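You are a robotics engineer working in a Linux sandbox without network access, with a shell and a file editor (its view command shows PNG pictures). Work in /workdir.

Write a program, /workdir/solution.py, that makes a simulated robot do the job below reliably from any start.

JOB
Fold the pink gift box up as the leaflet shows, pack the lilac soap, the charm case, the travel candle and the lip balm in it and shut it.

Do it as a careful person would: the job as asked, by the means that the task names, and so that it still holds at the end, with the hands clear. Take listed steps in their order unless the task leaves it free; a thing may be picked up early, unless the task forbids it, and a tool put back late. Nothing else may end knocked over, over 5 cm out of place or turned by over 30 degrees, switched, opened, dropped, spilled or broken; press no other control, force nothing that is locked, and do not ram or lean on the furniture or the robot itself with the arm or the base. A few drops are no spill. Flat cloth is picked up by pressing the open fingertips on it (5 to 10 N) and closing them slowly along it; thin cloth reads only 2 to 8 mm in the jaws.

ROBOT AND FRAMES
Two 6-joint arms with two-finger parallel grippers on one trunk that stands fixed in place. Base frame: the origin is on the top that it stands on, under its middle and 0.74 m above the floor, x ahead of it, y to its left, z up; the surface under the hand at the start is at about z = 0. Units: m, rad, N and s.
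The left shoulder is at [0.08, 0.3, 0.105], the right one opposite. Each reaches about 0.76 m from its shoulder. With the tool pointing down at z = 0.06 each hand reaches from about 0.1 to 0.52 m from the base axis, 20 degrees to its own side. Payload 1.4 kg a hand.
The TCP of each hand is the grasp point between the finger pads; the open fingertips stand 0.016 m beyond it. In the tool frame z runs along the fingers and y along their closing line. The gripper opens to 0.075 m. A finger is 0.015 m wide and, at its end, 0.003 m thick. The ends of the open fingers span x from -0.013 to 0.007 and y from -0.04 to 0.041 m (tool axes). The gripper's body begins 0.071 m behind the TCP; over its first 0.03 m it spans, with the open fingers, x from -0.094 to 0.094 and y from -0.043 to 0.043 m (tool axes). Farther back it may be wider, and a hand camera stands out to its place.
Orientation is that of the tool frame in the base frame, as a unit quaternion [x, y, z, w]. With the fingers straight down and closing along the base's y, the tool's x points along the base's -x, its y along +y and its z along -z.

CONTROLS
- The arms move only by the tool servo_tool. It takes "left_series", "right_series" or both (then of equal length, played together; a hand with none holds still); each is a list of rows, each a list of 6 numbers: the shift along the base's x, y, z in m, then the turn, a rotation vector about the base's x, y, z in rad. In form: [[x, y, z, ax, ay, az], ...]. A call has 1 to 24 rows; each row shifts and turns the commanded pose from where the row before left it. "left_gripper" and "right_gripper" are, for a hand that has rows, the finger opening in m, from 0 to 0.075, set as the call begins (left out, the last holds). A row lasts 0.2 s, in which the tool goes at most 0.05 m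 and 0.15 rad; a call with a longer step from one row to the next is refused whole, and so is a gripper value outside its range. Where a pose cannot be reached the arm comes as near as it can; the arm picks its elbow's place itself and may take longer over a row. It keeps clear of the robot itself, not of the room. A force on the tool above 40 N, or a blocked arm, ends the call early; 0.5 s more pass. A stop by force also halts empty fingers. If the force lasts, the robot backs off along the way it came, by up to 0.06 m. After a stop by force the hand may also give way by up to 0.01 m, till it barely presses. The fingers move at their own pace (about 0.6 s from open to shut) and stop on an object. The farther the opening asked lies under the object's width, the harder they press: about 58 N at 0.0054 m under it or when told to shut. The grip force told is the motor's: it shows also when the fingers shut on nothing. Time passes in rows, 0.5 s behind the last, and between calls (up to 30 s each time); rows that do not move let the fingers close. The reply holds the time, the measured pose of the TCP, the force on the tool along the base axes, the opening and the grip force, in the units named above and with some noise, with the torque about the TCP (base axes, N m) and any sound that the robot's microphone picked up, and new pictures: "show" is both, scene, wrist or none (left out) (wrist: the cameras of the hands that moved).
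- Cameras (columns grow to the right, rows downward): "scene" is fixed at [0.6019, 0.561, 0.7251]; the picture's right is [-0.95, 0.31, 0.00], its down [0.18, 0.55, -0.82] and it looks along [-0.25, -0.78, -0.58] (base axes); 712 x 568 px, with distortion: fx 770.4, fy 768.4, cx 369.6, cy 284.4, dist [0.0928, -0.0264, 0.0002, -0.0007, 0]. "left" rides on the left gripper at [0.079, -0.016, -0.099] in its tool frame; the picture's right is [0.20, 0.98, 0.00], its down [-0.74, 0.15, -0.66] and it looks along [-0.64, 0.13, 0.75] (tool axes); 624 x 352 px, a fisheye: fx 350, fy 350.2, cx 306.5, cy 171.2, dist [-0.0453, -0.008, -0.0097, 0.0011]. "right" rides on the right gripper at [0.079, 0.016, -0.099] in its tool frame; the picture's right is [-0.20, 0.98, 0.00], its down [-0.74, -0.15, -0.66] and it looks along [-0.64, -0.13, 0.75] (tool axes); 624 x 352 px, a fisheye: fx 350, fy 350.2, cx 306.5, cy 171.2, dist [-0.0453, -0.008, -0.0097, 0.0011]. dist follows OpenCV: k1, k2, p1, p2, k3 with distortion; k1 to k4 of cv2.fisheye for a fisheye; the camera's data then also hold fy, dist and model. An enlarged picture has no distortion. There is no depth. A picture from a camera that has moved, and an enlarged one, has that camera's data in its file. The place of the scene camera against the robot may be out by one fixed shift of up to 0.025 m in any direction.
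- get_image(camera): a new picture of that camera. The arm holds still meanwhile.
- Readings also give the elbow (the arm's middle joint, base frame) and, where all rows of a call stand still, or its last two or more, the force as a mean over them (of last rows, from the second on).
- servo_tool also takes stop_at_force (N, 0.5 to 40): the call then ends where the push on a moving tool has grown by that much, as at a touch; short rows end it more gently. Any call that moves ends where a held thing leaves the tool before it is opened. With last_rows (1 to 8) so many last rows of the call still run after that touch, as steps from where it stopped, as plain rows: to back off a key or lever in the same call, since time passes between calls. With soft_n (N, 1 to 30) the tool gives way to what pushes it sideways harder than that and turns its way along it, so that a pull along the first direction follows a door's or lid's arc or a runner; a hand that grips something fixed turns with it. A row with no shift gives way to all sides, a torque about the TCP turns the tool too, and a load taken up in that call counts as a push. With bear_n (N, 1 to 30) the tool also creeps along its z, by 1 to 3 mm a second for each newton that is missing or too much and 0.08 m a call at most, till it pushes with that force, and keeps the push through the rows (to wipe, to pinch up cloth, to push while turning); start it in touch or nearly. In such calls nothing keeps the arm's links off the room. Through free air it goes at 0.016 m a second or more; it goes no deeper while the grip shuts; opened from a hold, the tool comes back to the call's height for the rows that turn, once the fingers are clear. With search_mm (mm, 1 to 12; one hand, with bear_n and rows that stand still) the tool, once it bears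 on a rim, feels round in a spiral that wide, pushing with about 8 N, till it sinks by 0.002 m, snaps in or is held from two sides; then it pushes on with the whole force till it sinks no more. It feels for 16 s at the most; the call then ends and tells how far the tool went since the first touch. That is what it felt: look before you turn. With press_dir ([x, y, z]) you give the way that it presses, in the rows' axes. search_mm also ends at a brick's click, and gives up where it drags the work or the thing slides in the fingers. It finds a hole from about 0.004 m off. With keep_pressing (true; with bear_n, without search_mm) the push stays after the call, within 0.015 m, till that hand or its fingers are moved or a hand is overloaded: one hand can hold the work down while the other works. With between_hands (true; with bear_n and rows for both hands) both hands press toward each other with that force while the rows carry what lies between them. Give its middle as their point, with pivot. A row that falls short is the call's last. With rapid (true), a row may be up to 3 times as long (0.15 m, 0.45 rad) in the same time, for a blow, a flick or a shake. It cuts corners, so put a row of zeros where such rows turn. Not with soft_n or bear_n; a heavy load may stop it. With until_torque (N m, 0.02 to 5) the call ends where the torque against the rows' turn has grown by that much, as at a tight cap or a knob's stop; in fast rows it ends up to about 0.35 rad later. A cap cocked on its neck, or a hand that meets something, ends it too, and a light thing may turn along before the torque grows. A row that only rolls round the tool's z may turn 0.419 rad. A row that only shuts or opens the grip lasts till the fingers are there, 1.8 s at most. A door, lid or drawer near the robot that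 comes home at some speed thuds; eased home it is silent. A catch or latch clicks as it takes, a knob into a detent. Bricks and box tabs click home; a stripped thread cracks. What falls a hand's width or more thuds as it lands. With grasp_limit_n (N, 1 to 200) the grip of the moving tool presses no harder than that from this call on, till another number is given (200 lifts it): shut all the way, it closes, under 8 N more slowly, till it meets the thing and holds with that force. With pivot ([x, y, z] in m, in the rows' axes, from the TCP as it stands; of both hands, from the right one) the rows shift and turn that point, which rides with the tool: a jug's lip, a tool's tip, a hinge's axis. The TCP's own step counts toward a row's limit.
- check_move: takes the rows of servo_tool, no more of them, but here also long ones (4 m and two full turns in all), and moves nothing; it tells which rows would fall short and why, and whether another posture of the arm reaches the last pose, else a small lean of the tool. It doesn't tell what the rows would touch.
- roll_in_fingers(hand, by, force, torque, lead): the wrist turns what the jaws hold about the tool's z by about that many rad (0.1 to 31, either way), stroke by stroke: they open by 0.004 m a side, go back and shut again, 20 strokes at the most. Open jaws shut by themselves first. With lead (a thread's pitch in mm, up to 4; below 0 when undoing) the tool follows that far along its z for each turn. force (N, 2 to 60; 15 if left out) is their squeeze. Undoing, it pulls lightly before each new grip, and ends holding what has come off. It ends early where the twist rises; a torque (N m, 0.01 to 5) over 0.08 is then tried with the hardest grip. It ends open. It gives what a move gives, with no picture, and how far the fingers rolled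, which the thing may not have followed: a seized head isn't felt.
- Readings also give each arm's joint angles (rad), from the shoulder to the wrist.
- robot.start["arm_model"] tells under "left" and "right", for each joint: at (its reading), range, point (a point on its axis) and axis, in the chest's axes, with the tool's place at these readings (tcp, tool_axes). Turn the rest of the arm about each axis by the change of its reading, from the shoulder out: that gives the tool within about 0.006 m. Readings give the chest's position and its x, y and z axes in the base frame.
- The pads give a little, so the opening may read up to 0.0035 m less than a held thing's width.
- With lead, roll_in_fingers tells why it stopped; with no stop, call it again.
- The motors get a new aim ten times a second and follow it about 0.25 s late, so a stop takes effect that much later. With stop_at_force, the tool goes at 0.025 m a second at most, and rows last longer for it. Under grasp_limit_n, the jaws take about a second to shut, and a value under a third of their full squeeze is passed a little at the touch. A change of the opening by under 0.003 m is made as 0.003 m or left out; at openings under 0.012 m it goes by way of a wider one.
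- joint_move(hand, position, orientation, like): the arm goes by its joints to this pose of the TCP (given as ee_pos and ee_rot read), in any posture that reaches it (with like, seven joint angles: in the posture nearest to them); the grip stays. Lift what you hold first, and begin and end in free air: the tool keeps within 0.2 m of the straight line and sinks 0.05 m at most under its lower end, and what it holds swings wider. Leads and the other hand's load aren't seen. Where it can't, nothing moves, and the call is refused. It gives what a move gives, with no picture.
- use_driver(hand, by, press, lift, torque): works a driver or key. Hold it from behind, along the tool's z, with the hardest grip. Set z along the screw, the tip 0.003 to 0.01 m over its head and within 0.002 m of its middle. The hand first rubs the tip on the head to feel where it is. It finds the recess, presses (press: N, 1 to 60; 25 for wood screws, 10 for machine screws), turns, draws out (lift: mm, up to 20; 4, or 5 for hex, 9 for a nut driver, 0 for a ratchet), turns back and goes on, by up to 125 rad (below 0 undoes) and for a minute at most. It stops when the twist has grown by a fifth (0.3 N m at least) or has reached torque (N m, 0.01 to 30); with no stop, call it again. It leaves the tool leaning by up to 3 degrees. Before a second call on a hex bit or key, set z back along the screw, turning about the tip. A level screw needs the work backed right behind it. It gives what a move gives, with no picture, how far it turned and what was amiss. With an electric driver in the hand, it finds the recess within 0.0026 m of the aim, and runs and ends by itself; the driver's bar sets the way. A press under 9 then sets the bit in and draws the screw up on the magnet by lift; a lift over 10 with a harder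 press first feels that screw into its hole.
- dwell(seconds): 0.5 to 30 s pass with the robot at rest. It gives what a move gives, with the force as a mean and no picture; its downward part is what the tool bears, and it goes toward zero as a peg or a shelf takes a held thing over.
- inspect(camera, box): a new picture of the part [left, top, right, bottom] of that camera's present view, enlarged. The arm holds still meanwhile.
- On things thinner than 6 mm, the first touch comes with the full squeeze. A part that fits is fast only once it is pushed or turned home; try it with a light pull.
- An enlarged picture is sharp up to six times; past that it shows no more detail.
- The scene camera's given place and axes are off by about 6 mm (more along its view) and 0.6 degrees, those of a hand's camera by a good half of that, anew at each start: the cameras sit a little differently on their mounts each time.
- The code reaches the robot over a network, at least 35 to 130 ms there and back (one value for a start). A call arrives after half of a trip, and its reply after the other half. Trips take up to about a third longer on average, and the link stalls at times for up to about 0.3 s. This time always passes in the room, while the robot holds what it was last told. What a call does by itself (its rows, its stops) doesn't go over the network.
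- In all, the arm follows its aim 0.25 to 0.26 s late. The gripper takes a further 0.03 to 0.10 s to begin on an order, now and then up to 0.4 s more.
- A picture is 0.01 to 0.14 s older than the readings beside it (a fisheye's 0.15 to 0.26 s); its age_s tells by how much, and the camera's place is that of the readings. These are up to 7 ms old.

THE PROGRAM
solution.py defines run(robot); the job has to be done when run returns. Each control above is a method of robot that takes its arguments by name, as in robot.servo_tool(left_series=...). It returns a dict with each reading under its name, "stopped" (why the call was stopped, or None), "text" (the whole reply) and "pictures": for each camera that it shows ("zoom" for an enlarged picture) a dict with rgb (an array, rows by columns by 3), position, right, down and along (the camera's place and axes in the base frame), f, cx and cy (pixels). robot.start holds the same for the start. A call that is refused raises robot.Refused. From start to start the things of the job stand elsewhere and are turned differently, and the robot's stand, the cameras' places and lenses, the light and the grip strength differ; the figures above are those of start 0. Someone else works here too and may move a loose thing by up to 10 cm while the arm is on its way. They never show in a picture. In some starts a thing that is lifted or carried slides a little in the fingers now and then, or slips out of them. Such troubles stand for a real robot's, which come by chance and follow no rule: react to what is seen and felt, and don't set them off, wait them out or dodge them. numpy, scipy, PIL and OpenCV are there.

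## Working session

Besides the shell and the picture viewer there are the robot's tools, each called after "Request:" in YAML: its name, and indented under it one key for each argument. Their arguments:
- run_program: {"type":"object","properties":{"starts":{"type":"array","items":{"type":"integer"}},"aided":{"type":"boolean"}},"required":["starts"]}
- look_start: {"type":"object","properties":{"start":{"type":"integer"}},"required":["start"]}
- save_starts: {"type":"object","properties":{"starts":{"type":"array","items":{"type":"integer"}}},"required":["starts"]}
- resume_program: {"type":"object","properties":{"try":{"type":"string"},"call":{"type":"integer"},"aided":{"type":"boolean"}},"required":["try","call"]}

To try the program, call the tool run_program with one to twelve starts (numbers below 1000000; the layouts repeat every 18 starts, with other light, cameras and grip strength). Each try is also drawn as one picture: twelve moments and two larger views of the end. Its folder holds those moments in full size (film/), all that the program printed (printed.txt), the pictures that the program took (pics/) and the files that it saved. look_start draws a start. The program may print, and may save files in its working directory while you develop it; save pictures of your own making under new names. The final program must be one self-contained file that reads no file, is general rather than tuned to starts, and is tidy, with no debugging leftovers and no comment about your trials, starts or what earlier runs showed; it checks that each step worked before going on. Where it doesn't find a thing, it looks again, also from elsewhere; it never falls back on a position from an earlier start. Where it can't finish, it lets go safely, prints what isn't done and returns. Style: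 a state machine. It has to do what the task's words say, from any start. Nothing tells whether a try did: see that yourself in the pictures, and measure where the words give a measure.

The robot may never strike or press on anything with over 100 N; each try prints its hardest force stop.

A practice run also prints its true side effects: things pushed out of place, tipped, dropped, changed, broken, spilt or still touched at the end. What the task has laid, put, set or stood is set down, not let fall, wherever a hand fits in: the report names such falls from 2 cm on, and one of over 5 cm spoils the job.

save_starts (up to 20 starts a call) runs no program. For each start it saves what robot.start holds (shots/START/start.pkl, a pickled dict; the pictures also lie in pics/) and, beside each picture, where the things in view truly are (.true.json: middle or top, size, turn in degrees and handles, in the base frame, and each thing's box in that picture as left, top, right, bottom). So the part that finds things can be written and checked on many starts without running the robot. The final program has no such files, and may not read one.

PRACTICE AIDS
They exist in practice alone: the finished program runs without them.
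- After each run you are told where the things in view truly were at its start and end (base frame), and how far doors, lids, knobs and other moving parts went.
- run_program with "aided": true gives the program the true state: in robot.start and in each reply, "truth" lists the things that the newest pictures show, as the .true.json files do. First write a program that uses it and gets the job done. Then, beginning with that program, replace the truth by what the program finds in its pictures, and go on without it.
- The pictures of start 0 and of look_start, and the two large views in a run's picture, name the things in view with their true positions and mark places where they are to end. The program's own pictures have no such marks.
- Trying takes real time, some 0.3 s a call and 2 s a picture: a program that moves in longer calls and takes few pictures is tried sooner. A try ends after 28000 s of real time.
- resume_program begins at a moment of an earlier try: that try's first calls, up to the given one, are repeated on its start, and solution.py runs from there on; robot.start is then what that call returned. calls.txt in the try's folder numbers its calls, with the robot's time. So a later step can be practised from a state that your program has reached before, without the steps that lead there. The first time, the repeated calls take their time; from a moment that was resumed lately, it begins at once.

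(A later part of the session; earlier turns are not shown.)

```bash
cd /workdir && cat src/h_job.py | sed -n 1,300p
```

```text
# ---------------------------------------------------------------- the job

CALIBRATION = [vec(-0.45, 0.4, 1.55, 1.2, -0.5, -1.2), vec(0.2, 0.1, 2.25, 1.3, -1.25, -1.65),
               vec(0.15, -0.2, 2.4, 1.1, -1.2, -0.45), vec(-1, -0.05, 1.95, 1.2, 0.05, 1.8),
               vec(-0.9, 0.2, 1.7, 1.2, 0.35, 0.6)]
SIDES = {"left": "side+", "right": "side-"}
WINGS = {"right": "wing+", "left": "wing-"}
SIDE_GRIPS = [edge_grip(name, 0.033, s * X, 0, 15) for name in SIDES.values() for s in (1, -1)]
WALL_GRIPS = SIDE_GRIPS + [front_grip(Y), front_grip(-Y)]

# Each ear's hand, and how far it is overbent. The ear of the side that no hand holds while the
# front is rolled is bent less, so that it springs against the front wall.
EARS = {"back ear+": ("left", 175), "front ear+": ("left", 135),
        "back ear-": ("right", 175), "front ear-": ("right", 175)}

# The angles that the locked front wall holds.
LOCKED = {"top": 86, "inner": 94, "side+": 89.5, "side-": 89.5, "front ear+": 90, "front ear-": 90}

# Each gift's place in the box: x, y and heading.
SLOTS = {"lilac soap": (-0.005, 0.05, 0), "charm case": (0.014, -0.055, 90),
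         "travel candle": (-0.038, -0.01, 0), "lip balm": (0.016, -0.004, 90)}

# For each state: where to start again after trouble, and the creases that are then in doubt.
FRONT, LID = ["front", "top", "inner"], ["back", "lid", "tuck"]
RESTARTS = {
    "survey": ("survey", []),
    "clear_table": ("survey", []),
    "centre_blank": ("survey", []),
    "calibrate": ("calibrate", []),
    "overhang": ("overhang", []),
    "lift_sides": ("lift_sides", SIDES.values()),
    "fold_side": ("lift_sides", SIDES.values()),
    "fold_ear": ("fold_ear", EARS),
    "raise_front": ("raise_front", FRONT),
    "roll_front": ("raise_front", FRONT),
    "lock_front": ("check_front", ["front"]),
    "fold_tuck": ("fold_tuck", LID),
    "fold_wing": ("fold_wing", WINGS.values()),
    "crease_wings": ("fold_wing", WINGS.values()),
    "pack": ("pack", []),
    "raise_lid": ("check_lid", LID),
    "tuck_in": ("check_lid", LID),
    "check_lid": ("check_lid", LID),
}

# How often a state may be entered, where that is not twelve times.
PATIENCE = {"clear_table": 20, "overhang": 16, "pack": 28}


def springs_to(angle):
    """The angle at which a crease comes to rest after it has been bent so far."""
    return 0.533 * (angle - 9) + 2


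class Job(Packer):
    """The states. Each looks whether its work is done, does one piece of it if not, and
    gives the name of the state that comes next."""

    def __init__(self, robot):
        super().__init__(robot)
        self.edge, self.packed = None, []
        self.state, self.failed, self.trouble, self.visits = "survey", None, None, Counter()

    def survey(self):
        self.pose_arms(HANDS, HIGH_UP * vec(1, 1, 1, 1, 0, 0))
        self.pose_arms(HANDS, HIGH_UP)
        views = [self.picture("scene")]
        self.tracker.locate(views)
        self.tracker.observe(views, 0.03, 8)
        views += self.scan(HIGH_UP)
        self.note_gifts(views, GIFTS)
        self.spots = free_spots(views[1:])
        self.arms.bounds = CELLS[0, bare_table(views[1:]).sum(0) > 25, 1][[0, -1]]
        return "clear_table"

    def clear_table(self):
        self.seek(GIFTS)
        for name, place in self.gifts.items():
            if abs(place[1, 3]) < WORK_WIDTH:
                self.park(name, relay=True)
                return "clear_table"
        return "centre_blank"

    def park(self, name, relay=False):
        """Carries a gift out of the work area, or else relays it to the hand that can."""
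        others = [place[:3, 3] for other, place in self.gifts.items() if other != name]
        spots = [spot for spot in self.spots if all(norm(spot - other) > 0.1 for other in others)]
        aside = [spot for spot in spots if abs(spot[1]) > WORK_WIDTH + 0.02]
        aside.sort(key=lambda spot: norm((spot[0] - 0.22, abs(spot[1]) - 0.55))
                   + 0.1 * norm(spot - self.gifts[name][:3, 3]))
        midway = sorted(spots + [self.box.centre + CARD / 2 * Z],
                        key=lambda spot: norm(spot - 0.27 * X)) if relay else []
        for spot in aside[:12] + midway[:1]:
            targets = turned(pose(spot), 45)
            if self.plan(name, targets, ANY_LEAN)[0] > 0.01:
                return self.carry(name, targets, ANY_LEAN)
        raise Trouble(f"there is no place to put the {name} aside")

    def centre_blank(self):
        middle = apply(self.box.place, -0.045 * X)
        if abs(middle[1]) < 0.09:
            return "calibrate"
        hand = "left" if middle[1] > 0 else "right"
        spot = middle + max(0.0, 0.24 - middle[0]) * X
        self.make_way(hand)
        self.drag({hand: spot}, pose(vec(0.26 - spot[0], -1.1 * spot[1], 0)) @ self.box.place)
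        self.look()
        return "centre_blank"

    def calibrate(self):
        """Learns the arms' errors from pictures of the blank in several postures."""
        views = self.look()
        for hand in HANDS:
            self.make_way(hand)
            for posture in CALIBRATION:
                self.pose_arms([hand], posture)
                self.glance(hand)
        for view in views:
            self.tracker.correct(view)
        self.edge = front_edge(views)
        return "overhang"

    def overhang(self):
        """Slides the blank until its front ears stand out over the table's edge."""
        goal = lying(self.edge - 0.022, 0, 0)
        miss = difference(self.box.place, goal)
        if abs(miss[0]) + 0.12 * abs(miss[5]) < 0.024 and abs(miss[1]) < 0.03:
            return "lift_sides"
        swing = np.clip(deg(miss[5]), -60, 60)
        if abs(swing) > 35:
            goal = lying(0.25, 0, self.box.heading + swing) @ pose(0.04 * X)
        middle = apply(self.box.place, -0.04 * X)
        self.drag({hand: middle + 0.1 * s * about(Z, -swing / 2) @ Y
                   for hand, s in HANDS.items()}, goal)
        self.look()
        return "overhang"

    def lift_sides(self):
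        """Bends the side walls by their front ears, far enough to be gripped themselves."""
        flat = {hand: name for hand, name in SIDES.items() if self.box.angles[name] < 25}
        if not flat:
            return "fold_side"
        if not near(self.box.place, lying(self.edge - 0.022, 0, 0), 0.04, 12):
            return "overhang"
        grips = {hand: edge_grip(name, 0.033, -X, -0.088, 22) for hand, name in flat.items()}

        def bent(box, angle):
            return box.folded(dict.fromkeys(flat.values(), angle))

        if len(flat) == 1:
            self.make_way(*flat)
        self.slide_on(grips, bent(self.box, 25), sink=0.007)
        self.clamp(grips, bent(self.box, 25).raised(0.002))
        home = self.box.placed(lying(0.3, 0, 0))
        self.guide(bent(home, 45).raised(0.002), bent(home, 84), bent(home, springs_to(84)))
        for hand in flat:
            self.release(hand, 0.03)
        self.tracker.expect(self.box, flat.values())
        self.look()
        return "lift_sides"

    def fold_side(self):
        for hand, name in SIDES.items():
            if self.box.angles[name] < 62:
                s = HANDS[hand]
                self.take(hand, edge_grip(name, 0.04, -X, 0, 15), 0.03)
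                self.guide(self.box.placed(lying(0.3, 0.03 * s, -8 * s)).folded({name: 138}))
                self.guide(self.box.placed(lying(0.29, 0, 0)).folded({name: 74}))
                self.release(hand)
                self.tracker.expect(self.box, [name])
                self.look()
                return "fold_side"
        return "fold_ear"

    def fold_ear(self):
        due = [name for name, (_, most) in EARS.items()
               if self.box.angles[name] < springs_to(most) - 22]
        if not due:
            return "raise_front"
        name, panel = due[0], PANELS[due[0]]
        hand, most = EARS[name]
        station = lying(0.29, 0, 8 * HANDS[hand])
        if not near(self.box.place, station, 0.06, 24):
            self.shift_box(station, SIDE_GRIPS)
            return "fold_ear"
        grip = name, fingertip(panel.hinge + 0.038 * panel.outward,
                               tool_axes(-HANDS[hand] * Y, -panel.outward))

        def within_reach(box, angles, margin):
            for angle in angles:
                if self.arms.ease(hand, on(box.folded({name: angle}), grip)) > margin:
                    return box.folded({name: angle})
            raise Trouble(f"the {name} is out of reach")

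        self.take(hand, grip, shape=within_reach(self.box, np.arange(self.box.angles[name], 90, 5), 0.15))
        bent = within_reach(self.box.placed(station), range(most, 100, -5), 0)
        rest = springs_to(bent.angles[name] - 12)
        self.guide(bent)
        self.guide(bent.placed(lying(0.28, 0, 0)).folded({name: rest + 10}))
        self.release(hand)
        self.tracker.expect(self.box.folded({name: rest}), [name])
        self.look()
        return "fold_ear"

    def raise_front(self):
        """The right hand tips the box by a side wall, so that the left can grip the front."""
        wall, edge = edge_grip("side-", 0.033, -X, 0.04, 28), edge_grip("inner", 0.03, Y, 0.025, 20)
        if self.arms.ease("right", on(self.box, wall), on(self.box, wall) @ pose(-0.05 * Z)) < 0.03:
            self.shift_box(lying(0.29, 0, 20), SIDE_GRIPS)
            return "raise_front"
        self.take("right", wall)
        flat = self.box.placed(lying(0.265, 0, 66)).folded({"side-": 80})
        if self.box.angles["front"] > 30:
            self.guide(flat.raised(0.003), flat)
            self.guide(flat.folded({"side-": 94}), right=("base", -14))
            return "roll_front"
        tipped = flat.placed(flat.place @ motion(vec(0, 0, 0, rad(-24), 0, 0), 0.11 * Y))
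        self.guide(flat.raised(0.004), tipped.folded({"side-": 75}))
        self.slide_on({"left": edge}, flat.folded({"front": 30}), run_in=0.05)
        self.guide(flat)
        self.clamp({"left": edge}, flat.folded({"front": 30}))
        self.guide(flat.folded({"front": 80, "side-": 76}), right=("base", -10), left=("front", 3))
        self.guide(flat.folded({"front": 80, "side-": 94}), flat.folded({"front": 92, "side-": 94}),
                   right=("base", -12), left=("front", 3.5))
        self.guide(self.box.folded({"front": 50}), right=("base", -14))
        self.release("left")
        self.tracker.expect(self.box.folded({"front": 42}), ["front"])
        self.glance("left")
        return "roll_front"

    def roll_front(self):
        """While the right hand holds the box, the left rolls the inner wall over the ears."""
        opening = 0.052

        def aim(point, tilt, offset, force):
            tool = fingertip(point, about(Y, tilt) @ tool_axes(-Z, Y, 20), offset)
            return self.arms.solve("left", self.box.place @ tool, self.box.place[:3, :3] @ force)

        def push(front, roll, force, gap=0.0):
            top = min(68, max(roll / 2, roll - 12))
            frame = Box(lying(0, 0, 0), {"front": front, "top": top, "inner": roll - top}).frames["inner"]
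            return aim(apply(frame, vec(0.144, 0.045, -CARD / 2 - gap)),
                       np.interp(roll + front, (50, 100, 140, 215), (12, 25, 25, 4)), -opening / 2 - 0.002,
                       force * frame[:3, 2] - np.interp(roll, (40, 85, 125), (0, 1.2, 5.5)) * X)

        def roll(angles, force):
            self.arms.play({"left": [push(90, angle, force) for angle in angles]}, pace=0.012)

        def pinch(width, height, load, squeeze=FULL_SQUEEZE):
            where = aim(vec(0.0682, 0.045, height), -2, max(width, 0.01) / 2, vec(-2, 0, -load))
            self.arms.play({"left": [where]}, {"left": width}, 0.012, 1, True, squeeze)

        self.arms.play({"left": self.arms.route("left", push(self.box.angles["front"], 8, 0, 0.03),
                                                self.clearance())}, {"left": opening}, rest=1)
        self.glance("left")
        start = self.box.angles["front"]
        if start < 28:
            raise Trouble("the front wall is not up")
        self.arms.play({"left": [push(start + share * (90 - start), 10, 2.5 * share)
                                 for share in np.linspace(0, 1, 5)]}, pace=0.02)
        roll((25, 40, 55), 5)
        roll((70, 88), 7)
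        # Easing off lets an ear that the wall has dragged along slide back under the wall's top.
        for angles, force in (((78,), 2), ((95,), 7), ((85,), 2), ((105, 125), 7)) * 3:
            roll(angles, force)
        if apply(self.arms.tool("left"), vec(0, -opening / 2, TIP))[2] > 0.05:
            raise Trouble("an ear is in the inner wall's way")
        pinch(0.029, 0.012, 3)
        pinch(0.029, 0.004, 10)
        # Prising the side outward makes its ear lift the wall's top, and the tabs off the base.
        self.hold_side(86, 0.5)
        for width in (0.018, 0):
            pinch(width, 0.005, 4)
        if not 0.006 < self.arms.width("left") < 0.012:
            raise Trouble("the inner wall does not come down")
        self.hold_side(89, 0)
        pinch(0, 0.008, 0, squeeze=10)
        return "lock_front"

    def hold_side(self, angle, torque):
        tool = on(self.box.folded({"side-": angle}), self.grips["right"])
        self.arms.play({"right": [self.arms.solve("right", tool, -12 * Z,
                                                  torque * self.box.place[:3, 0])]}, may_slip=True)

    def lock_front(self):
        """While the left hand pinches the wall, the right presses on it until the tabs click."""
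        spot = fingertip(vec(0.0605, -0.072, 0.045), tool_axes(vec(0.25, 0.25, -1), about(Z, 160) @ X))
        if "right" in self.grips:
            self.release("right", 0.024)
        self.arms.travel({"right": pose(0.018 * Z) @ self.box.place @ spot}, {"right": 0}, 0.045, 1)
        self.tracker.expect(self.box.folded({**LOCKED, "front": 90, "top": 68, "inner": 112}))
        self.glance("right")
        tool, way = self.box.place @ spot, 0.12 * self.box.place[:3, 0] - Z
        self.arms.settle({"right": pose(0.012 * Z) @ tool})
        for force in (3, 12, 20, 25, 28, 31):
            self.arms.play({"right": [self.arms.solve("right", tool, force * way)]}, pace=0.012, rest=1)
            if self.arms.clicks and force > 20:
                self.arms.play({"left": [self.arms.joints("left")]}, {"left": 0.02}, rest=3)
                break
        self.arms.play({"right": [self.arms.solve("right", tool)]}, may_slip=True)
```

```bash
cd /workdir && cat src/h_job.py | sed -n 300,530p
```

```text
        self.arms.play({"right": [self.arms.solve("right", tool)]}, may_slip=True)
        self.rise("right")
        if not self.arms.clicks and self.visits["lock_front"] % 3:
            self.arms.grip({"left": 0})
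            self.arms.play({"left": [self.arms.aim["left"]]}, {"left": 0}, may_slip=True, squeeze=8)
            return "lock_front"
        self.release("left", 0.03)
        self.tracker.expect(self.box.folded(LOCKED), ["front"])
        self.look()
        return "check_front"

    def check_front(self):
        if self.box.angles["front"] < 78:
            return "raise_front"
        self.tracker.locked = {**LOCKED, "front": 89.3}
        return "fold_tuck"

    def fold_tuck(self):
        """The left hand tips the box by its front, so that the right can grip the lid's flap."""
        if self.box.angles["tuck"] > 30 and self.box.angles["back"] > 9:
            return "fold_wing"
        wall, edge = front_grip(Y), edge_grip("tuck", 0.027, Y, 0, 25)
        flat = self.box.placed(lying(0.27, 0.08, 108))
        self.take("left", wall)
        self.guide(flat.raised(0.003),
                   flat.placed(flat.place @ motion(vec(0, 0, 0, 0, rad(6), 0), 0.068 * X)))
        self.slide_on({"right": edge}, self.box.folded({"tuck": 20}))
        self.guide(flat)
        self.clamp({"right": edge}, flat.folded({"tuck": 25, "back": 4}))
        self.guide(flat.folded({"tuck": 95, "back": 1}),
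                   flat.folded({"tuck": 30, "lid": 8, "back": 64}))
        self.guide(flat.folded({"tuck": 48, "lid": 2, "back": 22}))
        self.release("right")
        self.release("left")
        self.tracker.expect(flat.folded({"tuck": 44, "lid": 1, "back": 17}), ["back", "tuck"])
        self.look()
        return "fold_tuck"

    def fold_wing(self):
        for hand, name in WINGS.items():
            if self.box.angles[name] < 50:
                station = lying(0.15, 0, 180)
                if not near(self.box.place, station, 0.03, 10):
                    self.shift_box(station, WALL_GRIPS)
                    return "fold_wing"
                grips = {hand: edge_grip(name, 0.028, X, -0.015, 20)}
                shape = self.box.folded({name: max(20, self.box.angles[name])})
                self.make_way(hand)
                self.slide_on(grips, shape, sink=0.006)
                self.clamp(grips, shape)
                self.guide(shape.placed(lying(0.17, 0, 180 - 12 * HANDS[hand])).folded({name: 135}))
                self.guide(shape.placed(station).folded({name: 75}))
                self.release(hand)
                self.tracker.expect(self.box.folded({name: 67}), [name])
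                self.look()
                return "fold_wing"
        return "crease_wings"

    def crease_wings(self):
        """Both hands iron the wings flat on the lid, so that they spring back to upright."""
        if min(self.box.angles[name] for name in WINGS.values()) > 82:
            return "pack"
        if not near(self.box.place, lying(0.15, 0, 180), 0.04, 12):
            self.shift_box(lying(0.15, 0, 180), WALL_GRIPS)
            return "crease_wings"
        opening, flat = 0.036, self.box.folded({"back": 0, "lid": 0})

        def finger(hand, box, inward, height):
            spot = vec(-0.181, -HANDS[hand] * (0.087 - inward), height)
            axes = box.place[:3, :3] @ about(X, 22 * HANDS[hand]) @ tool_axes(-Z, X, 10)
            return fingertip(apply(box.frames["lid"], spot), axes, HANDS[hand] * opening / 2)

        self.arms.travel({hand: finger(hand, self.box, -0.032, 0.06) for hand in HANDS},
                         dict.fromkeys(HANDS, opening), self.clearance())
        for *where, squeeze, load in ((self.box, -0.028, 0.021, 0, 0), (self.box, -0.003, 0.021, 1.8, 0),
                                      (flat, 0, 0.021, 2, 0), (flat, 0.01, 0.017, 4.5, 2),
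                                      (flat, 0.025, 0, 4, 7)):
            self.arms.play({hand: [self.arms.solve(hand, finger(hand, *where),
                                                   squeeze * s * flat.place[:3, 1] - load * Z)]
                            for hand, s in HANDS.items()}, pace=0.015)
        self.rise(*HANDS, height=0.07)
        self.tracker.expect(self.box.folded(dict.fromkeys(WINGS.values(), 89)), WINGS.values())
        self.look()
        return "crease_wings"

    def pack(self):
        station = lying(0.27, 0.085, 95)
        if not near(self.box.place, station, 0.035, 10):
            self.shift_box(station, WALL_GRIPS)
            return "pack"
        due = [name for name in GIFTS if name not in self.packed]
        if not due:
            return "raise_lid"
        name = due[0]
        self.seek([name])
        slot = self.box.place @ lying(*SLOTS[name])
        if any(near(self.gifts[name], place, 0.012, 16) for place in turned(slot, GIFTS[name].period)):
            self.packed.append(name)
        elif self.plan(name, turned(slot, 180), BOX_LEAN)[0] < 0.02:
            self.park(name)
        else:
            self.carry(name, turned(slot, 180), BOX_LEAN)
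            self.tracker.expect(self.box)
            self.look()
        return "pack"

    def poke(self, hand, point, pitch, force=ORIGIN):
        """Joint aims for a fingertip at a point, the hand coming from its own end of the box."""
        along = vec(-HANDS[hand] * np.cos(rad(pitch)), 0, -np.sin(rad(pitch)))
        return self.arms.solve(hand, self.box.place @ fingertip(point, tool_axes(along, Y, 12)),
                               self.box.place[:3, :3] @ force)

    def raise_lid(self):
        """The right fingertip swings back wall and lid up; the left hand steadies the box."""
        def push(back, lid, pitch, radius):
            frame = Box(np.eye(4), {"back": back, "lid": lid}).frames["lid"]
            return self.poke("right", apply(frame, vec(-0.109 - radius, 0, -CARD)), pitch,
                             0.14 / radius * frame[:3, 2])

        def lead(*points):
            self.arms.play({"left": [self.poke("left", vec(x, 0, z), pitch)
                                     for x, z, pitch in points]}, {"left": 0}, rest=1)

        self.take("left", front_grip(Y), 0.022)
        self.guide(self.box.placed(lying(0.28, 0.09, 95)))
        self.pose_arms(["right"], LOOKOUT)
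        self.glance("right")
        under = [self.poke("right", vec(x, 0, 0.012), 25) for x in (-0.28, -0.24, -0.2)]
        self.arms.play({"right": self.arms.route("right", under[0], self.clearance())},
                       {"right": 0}, 0.048)
        self.arms.play({"right": under + [push(back, 5, 18, 0.085)
                                          for back in (20, 35, 50, 65, 80, 90)]}, pace=0.025)
        self.arms.play({"right": [push(70, 0, 18, 0.085)]})
        self.release("left", 0.022)
        self.arms.play({"left": [self.poke("left", vec(0.1, 0, 0.07), 65)]})
        lead((0.1, 0.04, 40), (0.068, 0.028, 35))
        self.arms.play({"right": [push(90, *step) for step in (
            (5, 18, 0.09), (20, 25, 0.09), (35, 35, 0.085), (50, 45, 0.08), (60, 50, 0.075))]},
            pace=0.02)
        lead((0.115, 0.05, 40), (0.115, 0.13, 55))
        self.tracker.expect(self.box.folded({"back": 90, "lid": 60}), ["lid"])
        self.glance("left")
        return "tuck_in"

    def tuck_in(self):
        """The left fingertip folds the flap in behind the front; the right steadies the box."""
        def push(lid, tuck, pitch, force, gap=0.0):
            frame = Box(np.eye(4), {"back": 88, "lid": lid, "tuck": tuck}).frames["tuck"]
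            return self.poke("left", apply(frame, vec(-0.2543, 0, -CARD - gap)), pitch,
                             force * frame[:3, 2])

        def steady(force):
            return self.poke("right", vec(-0.07, 0, 0.032), 25, force * X)

        lid = self.box.angles["back"] + self.box.angles["lid"] - 88
        if lid < 45:
            raise Trouble("the lid is not over the box")
        self.arms.play({"left": [push(lid, 45, 55, 0, 0.025), push(lid + 4, 60, 55, 1.7)]},
                       pace=0.02)
        self.arms.play({"right": [self.poke("right", vec(x, 0, z), pitch) for x, z, pitch in (
            (-0.05, 0.09, 40), (-0.1, 0.09, 30), (-0.1, 0.032, 25))] + [steady(1)]}, pace=0.025)
        for step in ((66, 80, 45, 4), (68, 106, 40, 6), (74, 106, 35, 6), (82, 102, 35, 5.5)):
            self.arms.play({"left": [push(*step)], "right": [steady(step[-1])]}, pace=0.012)
        self.arms.play({"left": [self.poke("left", vec(0.075, 0, 0.055), 35)],
                        "right": [steady(1)]}, pace=0.012)
        self.arms.play({"left": [self.poke("left", vec(x, 0, z), pitch, -load * Z)
                                 for x, z, pitch, load in ((0.075, 0.085, 55, 0), (0.042, 0.085, 70, 0),
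                                                           (0.042, 0.06, 70, 2), (0.042, 0.044, 70, 6))]},
                       pace=0.02)
        self.rise("left")
        self.release("right", 0)
        self.tracker.expect(self.box.folded({"back": 88, "lid": 90, "tuck": 89}), ["back", "lid"])
        self.look()
        return "check_lid"

    def check_lid(self):
        return "done" if self.box.angles["back"] + self.box.angles["lid"] > 170 else "raise_lid"

    def let_go(self):
        """Sets down what is carried, frees the hands and lifts them clear."""
        if self.load:
            _, hand, lean, source = self.load
            if self.arms.width(hand) > 0.015:
                if not near(self.arms.tool(hand), grasp(source, lean), 0.02, 10):
                    self.ferry(source)
                self.set_down(source)
            self.load = None
        for hand in list(self.grips):
            self.release(hand, 0.03)
        self.rise(*HANDS, height=0.06)

    def recover(self):
        """Lets go, finds the box anew and goes back to the start of the step that failed."""
        state, creases = RESTARTS[self.failed]
        self.let_go()
        self.tracker.expect(Box(lying(*self.box.centre[:2], self.box.heading), self.rested), creases)
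        self.look()
        return state

    def step(self):
        try:
            return getattr(self, self.state)()
        except (Trouble, self.robot.Refused) as trouble:
            self.trouble = trouble
            if self.state != "recover":
                self.failed = self.state
            return "recover"

    def give_up(self):
        state = self.failed if self.state == "recover" else self.state
        missing = ", ".join(name for name in GIFTS if name not in self.packed) or "none"
        print(f"Not done: the box is not shut. Stopped at '{state.replace('_', ' ')}' "
              f"({self.trouble or 'no progress'}). Gifts not packed: {missing}.")
        for _ in range(3):
            try:
                return self.let_go()
            except (Trouble, self.robot.Refused):
                continue

    def work(self):
        while self.state != "done":
            self.visits[self.state] += 1
            if self.visits[self.state] > PATIENCE.get(self.state, 12):
                return self.give_up()
            self.state = self.step()


def run(robot):
    Job(robot).work()
```

```bash
cd /workdir && cat src/f_arms.py src/g_bench.py
```

```text
# ---------------------------------------------------------------- arm motion

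HAND_HULL = np.array([(0, -0.04, TIP), (0, 0.04, TIP), (-0.095, -0.05, -0.055),
                      (-0.095, 0.05, -0.055), (0.01, -0.06, -0.06), (0.01, 0.06, -0.06),
                      (0.1, 0, -0.08)])
FULL_SQUEEZE = 200


class Arms:
    """Moves the arms along paths of joint readings, made from true poses."""

    def __init__(self, robot, tracker):
        self.robot, self.tracker = robot, tracker
        self.reply = robot.dwell(seconds=0.5)
        self.aim = {hand: self.joints(hand) for hand in HANDS}
        self.squeeze = dict.fromkeys(HANDS, FULL_SQUEEZE)
        self.clicks, self.bounds = 0, (-1, 1)

    def joints(self, hand):
        axes = Rotation.from_quat(self.reply[hand + "_ee_rot"]).as_matrix()
        return inverse(hand, pose(self.reply[hand + "_ee_pos"], axes))

    def tool(self, hand):
        return self.tracker.tool(hand, self.joints(hand))

    def width(self, hand):
        return self.reply[hand + "_grip_width"]

    def ease(self, hand, *tools):
        """How freely the arm takes the worst of these poses; below 0, it cannot."""
        postures = [self.tracker.joints(hand, tool) for tool in tools]
        least = min(slack(q) for q in postures)
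        return least if least < 0 else min(least, *(8 * room(hand, q, self.bounds) for q in postures))

    def nearest(self, hand, tool):
        return np.clip(self.tracker.joints(hand, tool), JOINT_LOW, JOINT_HIGH)

    def passing(self, hand, tool):
        """Joint aims for a pose on the way, moved ahead if the mast or the own arm is too near."""
        for way in (0, 0.015, 0.03, 0.05, 0.08):
            q = self.nearest(hand, pose(way * X) @ tool)
            if room(hand, q) > 0.012:
                break
        return q

    def solve(self, hand, tool, force=ORIGIN, torque=ORIGIN):
        """Joint aims for a pose, set beyond it so that the soft joints push with a force."""
        q = self.tracker.joints(hand, tool)
        wrench = np.r_[force, np.cross(apply(tool, TIP * Z), force) + torque]
        q = q + wrench @ forward(hand, q)[1] / JOINT_STIFFNESS
        if slack(q) < -0.03:
            raise Trouble(f"the {hand} hand cannot reach its goal")
        return np.clip(q, JOINT_LOW, JOINT_HIGH)

    def play(self, paths, grips=None, pace=0.03, rest=0, may_slip=False, squeeze=FULL_SQUEEZE):
        """Runs paths of joint aims, the hands in step, at `pace` metres a row at most.

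        With `may_slip`, the move goes on to its end when card leaves the jaws.
        """
        rows = {hand: [] for hand in paths}
        for i in range(max(len(path) for path in paths.values())):
            legs = {hand: (self.aim[hand], path[min(i, len(path) - 1)])
                    for hand, path in paths.items()}
            amount = max(self.rows_needed(hand, *leg, pace) for hand, leg in legs.items())
            for hand, (start, end) in legs.items():
                rows[hand] += self.steps(hand, start, end, amount).tolist()
                self.aim[hand] = end
        orders = {hand + "_gripper": float(width) for hand, width in (grips or {}).items()}
        if any(self.squeeze[hand] != squeeze for hand in grips or ()):
            orders["grasp_limit_n"] = squeeze
            self.squeeze.update(dict.fromkeys(paths, squeeze))
        rows = {hand + "_series": part + [[0.0] * 6] * rest for hand, part in rows.items()}
        for i in range(0, max(len(part) for part in rows.values()), 24):
            self.reply = self.robot.servo_tool(
                **{key: part[i:i + 24] for key, part in rows.items()}, **orders)
            self.clicks += (self.reply.get("heard") or "").count("click")
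            orders = {}
            if self.reply["stopped"] or "out of reach" in self.reply["text"]:
                ends = {hand: [q] for hand, q in self.aim.items()}
                self.aim = {hand: self.joints(hand) for hand in HANDS}
                reason = self.reply["stopped"] or "an arm fell short of its path"
                if may_slip and "left the tool" in reason:
                    return self.play(ends, grips, pace, rest, may_slip, squeeze)
                raise Trouble(reason)

    @staticmethod
    def steps(hand, start, end, amount):
        tools = [forward(hand, start + share * (end - start))[0] for share in (0, *shares(amount))]
        return np.array([difference(a, b) for a, b in zip(tools, tools[1:])])

    def rows_needed(self, hand, start, end, pace):
        steps = self.steps(hand, start, end, np.abs(end - start).sum() / 0.15)
        return len(steps) * max(norm(steps[:, :3], axis=1).max() / pace,
                                norm(steps[:, 3:], axis=1).max() / 0.147)

    def line(self, hand, tool):
        """Joint aims along the straight way from where the tool is to a pose."""
        start = self.tool(hand)
        step = difference(start, tool)
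        return [self.solve(hand, blend(start, tool, share))
                for share in shares(max(norm(step[:3]) / 0.055, norm(step[3:]) / 0.28))]

    def move(self, hand, tool, grip=None, pace=0.02, rest=0):
        self.play({hand: self.line(hand, tool)}, None if grip is None else {hand: grip}, pace, rest)

    def grip(self, grips):
        self.play({hand: [self.aim[hand]] for hand in grips}, grips)

    def settle(self, goals):
        """Makes up for the joints' friction, so that the tools come to rest at their goals."""
        for _ in range(2):
            if all(norm(difference(self.tool(hand), tool)[:3]) < 0.002
                   for hand, tool in goals.items()):
                return
            aims = {hand: self.aim[hand] + np.clip(self.solve(hand, tool) - self.joints(hand),
                                                   -0.03, 0.03) for hand, tool in goals.items()}
            self.play({hand: [np.clip(q, JOINT_LOW, JOINT_HIGH)] for hand, q in aims.items()})

    def route(self, hand, end, height):
        """Joint aims up, across and down to a posture, the hand keeping above a height."""
        start, path = self.joints(hand), []
        for share in (0, *shares(np.abs(end - start).max() / 0.42)):
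            tool = self.tracker.tool(hand, start + share * (end - start))
            lack = max(0.0, height - apply(tool, HAND_HULL)[:, 2].min())
            if 0 < share < 1:
                path.append(self.passing(hand, pose(lack * Z) @ tool))
            elif lack:
                path.append(self.nearest(hand, pose(lack * Z) @ tool))
        return path + [end]

    def travel(self, goals, grips=None, height=0.08, rest=0):
        self.play({hand: self.route(hand, self.solve(hand, tool), height)
                   for hand, tool in goals.items()}, grips, 0.048, rest)


# ---------------------------------------------------------------- handling the box

HIGH_UP = vec(0, -0.35, 1.55, 1.45, -0.7, -1.57)
LOOKOUT = vec(-0.2, -0.03, 1.85, 1.15, -1.03, -1.7)
STAND_BY = vec(-0.05, 0.1, 1.65, 1.2, 0, 0)


def mirrored(hand, posture):
    return posture * vec(HANDS[hand], 1, 1, 1, HANDS[hand], HANDS[hand])


def edge_grip(name, radius, camera_side, offset, lean):
    """A grip across a flap's free edge: the flap, and the tool's pose on the flat blank."""
    panel = PANELS[name]
    return name, pose(panel.hinge + radius * panel.outward + offset * camera_side,
                      tool_axes(-panel.outward, camera_side, lean))


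def front_grip(camera_side):
    """A grip from above on the locked front wall."""
    return "base", fingertip(vec(0.0634, 0, 0.016), tool_axes(-Z, camera_side, 15))


def on(box, grip):
    return box.frames[grip[0]] @ grip[1]


def near(a, b, distance, angle):
    step = difference(a, b)
    return norm(step[:3]) < distance and norm(step[3:]) < rad(angle)


class Bench:
    """Looking at the box, holding it down, gripping its flaps and moving them."""

    def __init__(self, robot):
        self.robot, self.tracker = robot, Tracker()
        self.arms = Arms(robot, self.tracker)
        self.grips, self.balance, self.rested = {}, {}, {}

    @property
    def box(self):
        return self.tracker.box

    def picture(self, camera):
        joints = self.arms.joints(camera) if camera in HANDS else None
        view = View(camera, self.robot.get_image(camera=camera)["pictures"][camera], joints,
                    self.balance.get(camera))
        self.balance[camera] = view.balance
        self.tracker.correct(view)
        return view

    def glance(self, *hands, span=0.02, swing=6):
        """Fits the box to pictures from where the hands are; gives the pictures."""
        views = [self.picture(hand) for hand in hands]
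        if self.tracker.observe(views, span, swing) < 0.25 and len(views) > 1:
            self.tracker.locate(views + [self.picture("scene")])
            if self.tracker.observe(views, span, swing) < 0.25:
                raise Trouble("the box is not to be seen")
        return views

    def look(self):
        self.pose_arms(HANDS, LOOKOUT)
        views = self.glance(*HANDS, span=0.12, swing=40)
        self.rested = self.box.angles
        return views

    def clearance(self):
        return max(0.06, self.box.corners()[:, 2].max() + 0.025)

    def pose_arms(self, hands, posture):
        """Takes arms to a posture; one that reaches over to the other side goes first."""
        over = [hand for hand in hands if HANDS[hand] * self.arms.tool(hand)[1, 3] < 0.04]
        for group in (over, [hand for hand in hands if hand not in over]):
            paths = {hand: self.arms.route(hand, mirrored(hand, posture), self.clearance())
                     for hand in group if norm(self.arms.aim[hand] - mirrored(hand, posture)) > 0}
            if paths:
                self.arms.play(paths, dict.fromkeys(paths, OPEN), 0.048, rest=1)

    def make_way(self, hand):
        """Takes the other hand, if it is idle, out of this one's way."""
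        if OTHER[hand] not in self.grips:
            self.pose_arms([OTHER[hand]], STAND_BY)

    def rise(self, *hands, height=0.05):
        """Takes the load off the hands and lifts them straight up."""
        tools = {hand: self.arms.tool(hand) for hand in hands}
        self.arms.play({hand: [self.arms.nearest(hand, pose(share * height * Z) @ tool)
                               for share in (0, 0.5, 1)] for hand, tool in tools.items()})

    def drag(self, spots, place, force=6.0):
        """Slides the blank to a place under shut fingers that press on it."""
        def pressing(hand, point):
            along = about(X, -12 * HANDS[hand]) @ -Z
            camera_side = about(Z, (165 if len(spots) > 1 else 105) * HANDS[hand]) @ X
            return fingertip(point, tool_axes(along, camera_side, 10))

        stages, paths = self.box.stages(self.box.placed(place)), {}
        for hand, spot in spots.items():
            points = [apply(box.place @ invert(self.box.place), spot) for box in stages]
            paths[hand] = [self.arms.solve(hand, pressing(hand, spot))] + [
                self.arms.solve(hand, pressing(hand, end),
                                force * (0.55 * (end - start) / (norm(end - start) + 1e-3) - Z))
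                for start, end in zip([spot, spot] + points, [spot] + points)]
        self.arms.travel({hand: pressing(hand, spot + 0.02 * Z) for hand, spot in spots.items()},
                         dict.fromkeys(spots, 0), self.clearance())
        self.tracker.expect(stages[-1])
        self.arms.play(paths, pace=0.018)
        self.rise(*spots, height=0.03)

    def slide_on(self, grips, shape, run_in=0.04, sink=0.0):
        """Slides open jaws over the edges of low flaps, as they lie in `shape`."""
        tools = {hand: pose(-sink * Z) @ on(shape, grip) for hand, grip in grips.items()}
        ready = {hand: pose(run_in * shape.place[:3, :3] @ PANELS[grips[hand][0]].outward) @ tool
                 for hand, tool in tools.items()}
        self.arms.travel(ready, dict.fromkeys(grips, 0.044), self.clearance())
        self.arms.settle(ready)
        self.arms.play({hand: self.arms.line(hand, tool) for hand, tool in tools.items()},
                       pace=0.02)

    def take(self, hand, grip, opening=0.04, shape=None):
        """Grips a raised flap, coming along the fingers; the jaws turn it as it is in `shape`."""
        shape = shape or self.box
        tool = pose(on(self.box, grip)[:3, 3], on(shape, grip)[:3, :3])
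        self.make_way(hand)
        self.arms.travel({hand: tool @ pose(-0.045 * Z)}, {hand: opening}, self.clearance())
        self.arms.settle({hand: tool @ pose(-0.045 * Z)})
        self.arms.move(hand, tool)
        self.clamp({hand: grip}, shape)

    def clamp(self, grips, shape):
        """Shuts the jaws on flaps, and checks that there is card between them."""
        self.grips.update(grips)
        self.arms.play({hand: [self.arms.solve(hand, on(shape, grip))]
                        for hand, grip in grips.items()}, dict.fromkeys(grips, 0), rest=2)
        self.check_grips()
        self.tracker.expect(shape)

    def check_grips(self):
        for hand, (name, _) in self.grips.items():
            if not 0.001 < self.arms.width(hand) < 0.014:
                raise Trouble(f"the {hand} hand does not hold the {name} panel")

    def guide(self, *goals, **loads):
        """Takes the box through these states by the flaps that the hands hold.

        A hand's load is a panel and a force along that panel's normal.
        """
        stages = [box for start, goal in zip((self.box, *goals), goals)
                  for box in start.stages(goal)]
        paths = {}
        for hand, grip in self.grips.items():
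            name, force = loads.get(hand, ("base", 0))
            paths[hand] = [self.arms.solve(hand, on(box, grip), force * box.frames[name][:3, 2])
                           for box in stages]
        self.arms.play(paths)
        self.tracker.expect(goals[-1])
        self.check_grips()

    def release(self, hand, opening=0.04):
        """Takes the load off the jaws, opens them and draws them off the flap."""
        self.grips.pop(hand, None)
        self.arms.play({hand: [self.arms.joints(hand)]}, may_slip=True)
        self.arms.grip({hand: opening})
        tool = self.arms.tool(hand)
        self.arms.play({hand: [self.arms.nearest(hand, tool @ pose(-way * Z))
                               for way in (0.02, 0.04)]})

    def shift_box(self, place, grips):
        """Moves the box as far toward a place as the best of these wall grips allows."""
        stages = [self.box] + self.box.stages(self.box.placed(place))

        def merit(choice):
            hand, grip = choice
            hover = self.arms.ease(hand, on(self.box, grip) @ pose(-0.06 * Z))
            ease = np.minimum.accumulate([min(hover, self.arms.ease(hand, on(box, grip)))
                                          for box in stages])
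            return np.sum(ease > 0.12), np.sum(np.maximum(ease, 0))

        hand, grip = max(((hand, grip) for hand in HANDS for grip in grips), key=merit)
        count = merit((hand, grip))[0]
        if count < 2:
            raise Trouble("no hand can move the box")
        self.take(hand, grip, 0.024)
        self.guide(self.box.raised(0.002), stages[count - 1].raised(0.002), stages[count - 1])
        self.arms.settle({hand: on(self.box, grip)})
        self.release(hand, 0.024)
        self.look()
```

```bash
cd /workdir && cat src/a_geom.py src/b_box.py
```

```text
"""Folds the pink gift box, packs the four gifts into it and shuts it."""
from collections import Counter

import cv2
import numpy as np
from scipy.spatial.transform import Rotation

# ---------------------------------------------------------------- geometry
# Poses are 4 x 4 matrices. Angles are in degrees, except for the arms' joints.

rad, deg, norm, invert = np.radians, np.degrees, np.linalg.norm, np.linalg.inv
X, Y, Z = np.eye(3)
ORIGIN = np.zeros(3)


class Trouble(Exception):
    """A step did not go as intended."""


def vec(*values):
    return np.array(values, float)


def unit(v):
    return v / norm(v)


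def wrap(angle):
    return (angle + 180.0) % 360.0 - 180.0


def bearing(v):
    return deg(np.arctan2(v[1], v[0]))


def turn(vector):
    return cv2.Rodrigues(np.asarray(vector, float))[0]


def about(axis, angle):
    return turn(axis * rad(angle))


def pose(position, axes=np.eye(3)):
    matrix = np.eye(4)
    matrix[:3, :3], matrix[:3, 3] = axes, position
    return matrix


def apply(matrix, points):
    return points @ matrix[:3, :3].T + matrix[:3, 3]


def motion(six, centre):
    """The pose change for a shift and a rotation vector about a centre."""
    axes = turn(six[3:])
    return pose(centre - axes @ centre + six[:3], axes)


def twists(axes, centre):
    """Shifts along three axes and turns about them at a centre, as columns about the origin."""
    return np.block([[axes, np.cross(centre, axes.T).T], [np.zeros((3, 3)), axes]])


def difference(a, b):
    """The shift and rotation vector that lead from pose a to pose b."""
    return np.r_[b[:3, 3] - a[:3, 3], Rotation.from_matrix(b[:3, :3] @ a[:3, :3].T).as_rotvec()]


def blend(a, b, share):
    return motion(share * difference(a, b), a[:3, 3]) @ a


def shares(amount):
    """Even fractions up to 1, as many as the amount rounded up."""
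    count = max(1, int(np.ceil(amount)))
    return np.arange(1, count + 1) / count


def tool_axes(along, camera_side, lean=0.0):
    """Fingers along one direction, the camera toward another, the hand leaning toward it."""
    z = unit(along)
    x = unit(camera_side - z * (z @ camera_side))
    return np.stack([x, np.cross(z, x), z], 1) @ about(Y, -lean)


# ---------------------------------------------------------------- arm model

HANDS = {"left": 1, "right": -1}
OTHER = {"left": "right", "right": "left"}
JOINT_LOW = vec(-2.58, -1.536, 0.035, -1.536, -1.536, -2.059)
JOINT_HIGH = vec(2.58, 2.059, 3.054, 1.536, 1.536, 2.059)
JOINT_STIFFNESS = vec(80, 80, 80, 10, 10, 10)
FLANGE = np.array([[0, 0, 1], [0, 1, 0], [-1, 0, 0.0]])
HAND_CAMERA = vec(0.079, 0, -0.099)
HAND_BALLS = np.array([(-0.044, 0, z, 0.045) for z in (-0.08, -0.13, -0.18)]
                      + [(x, y, -0.065, 0.038) for x in (-0.085, -0.005) for y in (-0.025, 0.025)]
                      + [(0.03, 0, -0.11, 0.025), (0.085, 0, -0.105, 0.032)])
TIP = 0.016
OPEN = 0.075


def shoulder(hand):
    return vec(0.06, 0.3 * HANDS[hand], 0.105)


def forward(hand, q):
    """The tool's pose for six joint angles, and the joints' twists about the origin."""
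    links = [(Z, (0.02, 0, 0)), (Y, (0, 0, 0.264)), (Y, (0.245, 0, 0.06)),
             (Y, (0.074, 0, 0)), (Z, (0, 0, 0)), (X, (0.1663, 0, -0.044))]
    point, axes, joints = shoulder(hand), np.eye(3), []
    for (axis, link), angle in zip(links, q - vec(0, 0, np.pi / 2, 0, 0, 0)):
        joints.append((point, axes @ axis))
        axes = axes @ turn(axis * angle)
        point = point + axes @ link
    points, spins = (np.array(a) for a in zip(*joints))
    return pose(point, axes @ FLANGE), np.hstack([np.cross(points, spins), spins]).T


def inverse(hand, tool):
    """Joint angles for a tool pose; beyond the arm's length the elbow comes out straight."""
    wrist = apply(tool, vec(-0.044, 0, -0.1663)) - shoulder(hand)
    swing = np.arctan2(wrist[1], wrist[0])
    m = turn(-swing * Z) @ tool[:3, :3] @ FLANGE.T
    pitch = (np.arctan2(-m[2, 0], m[0, 0]) + 1.5) % (2 * np.pi) - 1.5
    r = np.hypot(wrist[0], wrist[1]) - 0.02 - 0.074 * np.cos(pitch)
    z = wrist[2] + 0.074 * np.sin(pitch)
    upper, fore = 0.264, np.hypot(0.245, 0.06)
    bend = np.arccos(np.clip((r * r + z * z - upper**2 - fore**2) / (2 * upper * fore), -1, 1))
    lift = np.arctan2(r, z) - np.arctan2(fore * np.sin(bend), upper + fore * np.cos(bend))
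    elbow = bend + np.arctan2(0.06, 0.245)
    return vec(swing, lift, elbow, pitch - lift - elbow + np.pi / 2,
               np.arcsin(np.clip(m[1, 0], -1, 1)), np.arctan2(-m[1, 2], m[1, 1]))


def slack(q):
    """How far the joints are from their ends and from a straight elbow."""
    return min(np.min(q - JOINT_LOW), np.min(JOINT_HIGH - q), q[2] - 0.5)


def room(hand, q, bounds=(-1, 1)):
    """How far the hand is from the camera mast, from its own arm and from two bounds in y."""
    top = shoulder(hand)
    elbow = top + turn(q[0] * Z) @ (0.02 * X + turn(q[1] * Y) @ (0.264 * Z))
    balls = apply(forward(hand, q)[0], HAND_BALLS[:, :3])
    posts = [(ORIGIN, 0.45 * Z, 0.022), (ORIGIN, 0.1 * Z, 0.05),
             (top - 0.07 * Z, top, 0.06), (top, elbow, 0.05)]
    gaps = [norm(np.linspace(start, end, 16)[:, None] - balls, axis=2) - radius
            for start, end, radius in posts] + [balls[:, 1] - bounds[0], bounds[1] - balls[:, 1]]
    return (np.vstack(gaps) - HAND_BALLS[:, 3]).min()


def fingertip(point, axes, offset=0.0):
    """The tool pose that has a fingertip, so far along the closing line, at a point."""
    return pose(point - axes @ vec(0, offset, TIP), axes)


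# ---------------------------------------------------------------- box model
# Box frame: origin in the middle of the base, x toward the front wall, z up.
# "+" and "-" name the panels on its +y and -y side. Outlines are in mm, flat.

CARD = 0.003
TAG = {1: "+", -1: "-"}


class Panel:
    """A convex piece of card that hinges on its parent; `cuts` are its free edges."""

    def __init__(self, parent, hinge, outward, outline, cuts):
        self.parent = parent
        self.hinge = vec(*hinge, 0) / 1000
        self.outward = vec(*outward, 0)
        self.axis = np.cross(self.outward, Z)
        self.outline = np.array([(u, v, 0) for u, v in outline]) / 1000
        steps = np.roll(self.outline, -1, 0) - self.outline
        self.normals = np.cross(steps, Z) / norm(steps, axis=1)[:, None]
        self.normals *= np.sign(self.normals[0] @ (self.outline[0] - self.outline.mean(0)))
        self.bounds = np.sum(self.outline * self.normals, 1)
        marks = [(i, share) for i, step in enumerate(steps)
                 for share in shares(norm(step) / 0.005)[:-1]]
        self.cut = [i in cuts for i, _ in marks]
        self.rim = np.array([(self.outline[i] + steps[i] * share
                              + self.normals[i] * (i not in cuts) * CARD / 2, self.normals[i])
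                             for i, share in marks])


def across(near, far, near_half, far_half):
    return [(near, -near_half), (near, near_half), (far, far_half), (far, -far_half)]


def make_panels():
    panels = {
        "base": Panel(None, (0, 0), (1, 0), across(-66.6, 66.7, 91.5, 91.5), []),
        "front": Panel("base", (66.7, 0), (1, 0), across(66.7, 109.7, 92, 92), [1, 3]),
        "top": Panel("front", (109.7, 0), (1, 0), across(109.7, 116.4, 88, 88), []),
        "inner": Panel("top", (116.4, 0), (1, 0), across(116.4, 156.6, 88.4, 85.4), [1, 2, 3]),
        "back": Panel("base", (-66.6, 0), (-1, 0), across(-66.6, -109.3, 91, 91), [1, 3]),
        "lid": Panel("back", (-109.3, 0), (-1, 0), across(-109.3, -232.3, 87, 87), []),
        "tuck": Panel("lid", (-232.3, 0), (-1, 0), across(-232.3, -267, 82, 70), [1, 2, 3]),
    }
    for s, tag in TAG.items():
        shapes = {
            "side": ("base", (0, 91.5), (0, 1),
                     [(-63.2, 91.5), (63.2, 91.5), (63.2, 134.7), (-63.2, 134.7)], [2]),
            "front ear": ("side" + tag, (63.2, 113.8), (1, 0),
                          [(63.2, 132.7), (63.2, 94.4), (117.8, 94.4), (117.8, 123), (98, 132.7)],
                          [1, 2, 3, 4]),
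            "back ear": ("side" + tag, (-63.2, 113.8), (-1, 0),
                         [(-63.2, 132.7), (-63.2, 94), (-112, 94), (-112, 123), (-95, 132.7)],
                         [1, 2, 3, 4]),
            "wing": ("lid", (-171.4, 86.7), (0, 1),
                     [(-227, 87), (-115, 87), (-119, 96), (-129, 106), (-141, 115),
                      (-155, 121.2), (-213, 121.2)], [1, 2, 3, 4, 5, 6]),
        }
        for name, (parent, hinge, outward, outline, cuts) in shapes.items():
            panels[name + tag] = Panel(parent, (hinge[0], s * hinge[1]),
                                       (outward[0], s * outward[1]),
                                       [(u, s * v) for u, v in outline], cuts)
    return panels


def hangs_on(name, crease):
    return name is not None and (name == crease or hangs_on(PANELS[name].parent, crease))


PANELS = make_panels()
CREASES = list(PANELS)[1:]
RIM_CUT = np.concatenate([panel.cut for panel in PANELS.values()])
RIM_HANGS = np.array([[hangs_on(name, crease) for crease in CREASES]
                      for name, panel in PANELS.items() for _ in panel.rim])


def lying(x, y, heading):
    return pose((x, y, CARD / 2), about(Z, heading))


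class Box:
    """The pose of the box, the angle of each crease, and the frames of its panels."""

    def __init__(self, place, angles=()):
        self.place, self.centre, self.heading = place, place[:3, 3], bearing(place[:, 0])
        self.angles = {**dict.fromkeys(CREASES, 0.0), **dict(angles)}
        self.frames = {"base": place}
        for name in CREASES:
            panel = PANELS[name]
            fold = motion(np.r_[ORIGIN, panel.axis * rad(self.angles[name])], panel.hinge)
            self.frames[name] = self.frames[panel.parent] @ fold

    def folded(self, angles):
        return Box(self.place, {**self.angles, **angles})

    def placed(self, place):
        return Box(place, self.angles)

    def raised(self, height):
        return self.placed(pose(height * Z) @ self.place)

    def stages(self, goal):
        """Small steps from this state to another."""
        change = {name: goal.angles[name] - self.angles[name] for name in CREASES}
        step = difference(self.place, goal.place)
        amount = max(norm(step[:3]) / 0.04, norm(step[3:]) / 0.14,
                     max(abs(a) for a in change.values()) / 8)
        return [Box(blend(self.place, goal.place, share),
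                    {name: self.angles[name] + share * change[name] for name in CREASES})
                for share in shares(amount)]

    def hinge(self, name):
        """A point on a crease, and its direction."""
        frame, panel = self.frames[name], PANELS[name]
        return apply(frame, panel.hinge), frame[:3, :3] @ panel.axis

    def corners(self):
        return np.concatenate([apply(self.frames[n], p.outline) for n, p in PANELS.items()])

    def rim(self):
        """Points on all edges, with the outward direction and the panel's normal at each."""
        parts = []
        for name, frame in self.frames.items():
            points, outward = np.moveaxis(PANELS[name].rim @ frame[:3, :3].T, 1, 0)
            parts.append([points + frame[:3, 3], outward, np.zeros_like(points) + frame[:3, 2]])
        return np.concatenate(parts, 1)

    def covers(self, eye, points):
        """Which of the points have card before or behind them as seen from the eye."""
        return self.hides(eye, eye + 5 * (points - eye))

    def hides(self, eye, points):
        """Which of the points lie behind some panel as seen from the eye."""
        hidden = np.zeros(len(points), bool)
        for name, frame in self.frames.items():
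            panel, back = PANELS[name], invert(frame)
            start, ends = apply(back, eye), apply(back, points)
            crossing = ends[:, 2] * np.sign(start[2]) < -CARD / 4
            share = start[2] / np.where(crossing, start[2] - ends[:, 2], 1.0)
            hits = start + share[:, None] * (ends - start)
            hidden |= crossing & ((hits @ panel.normals.T - panel.bounds).max(1) < CARD / 2)
        return hidden
```

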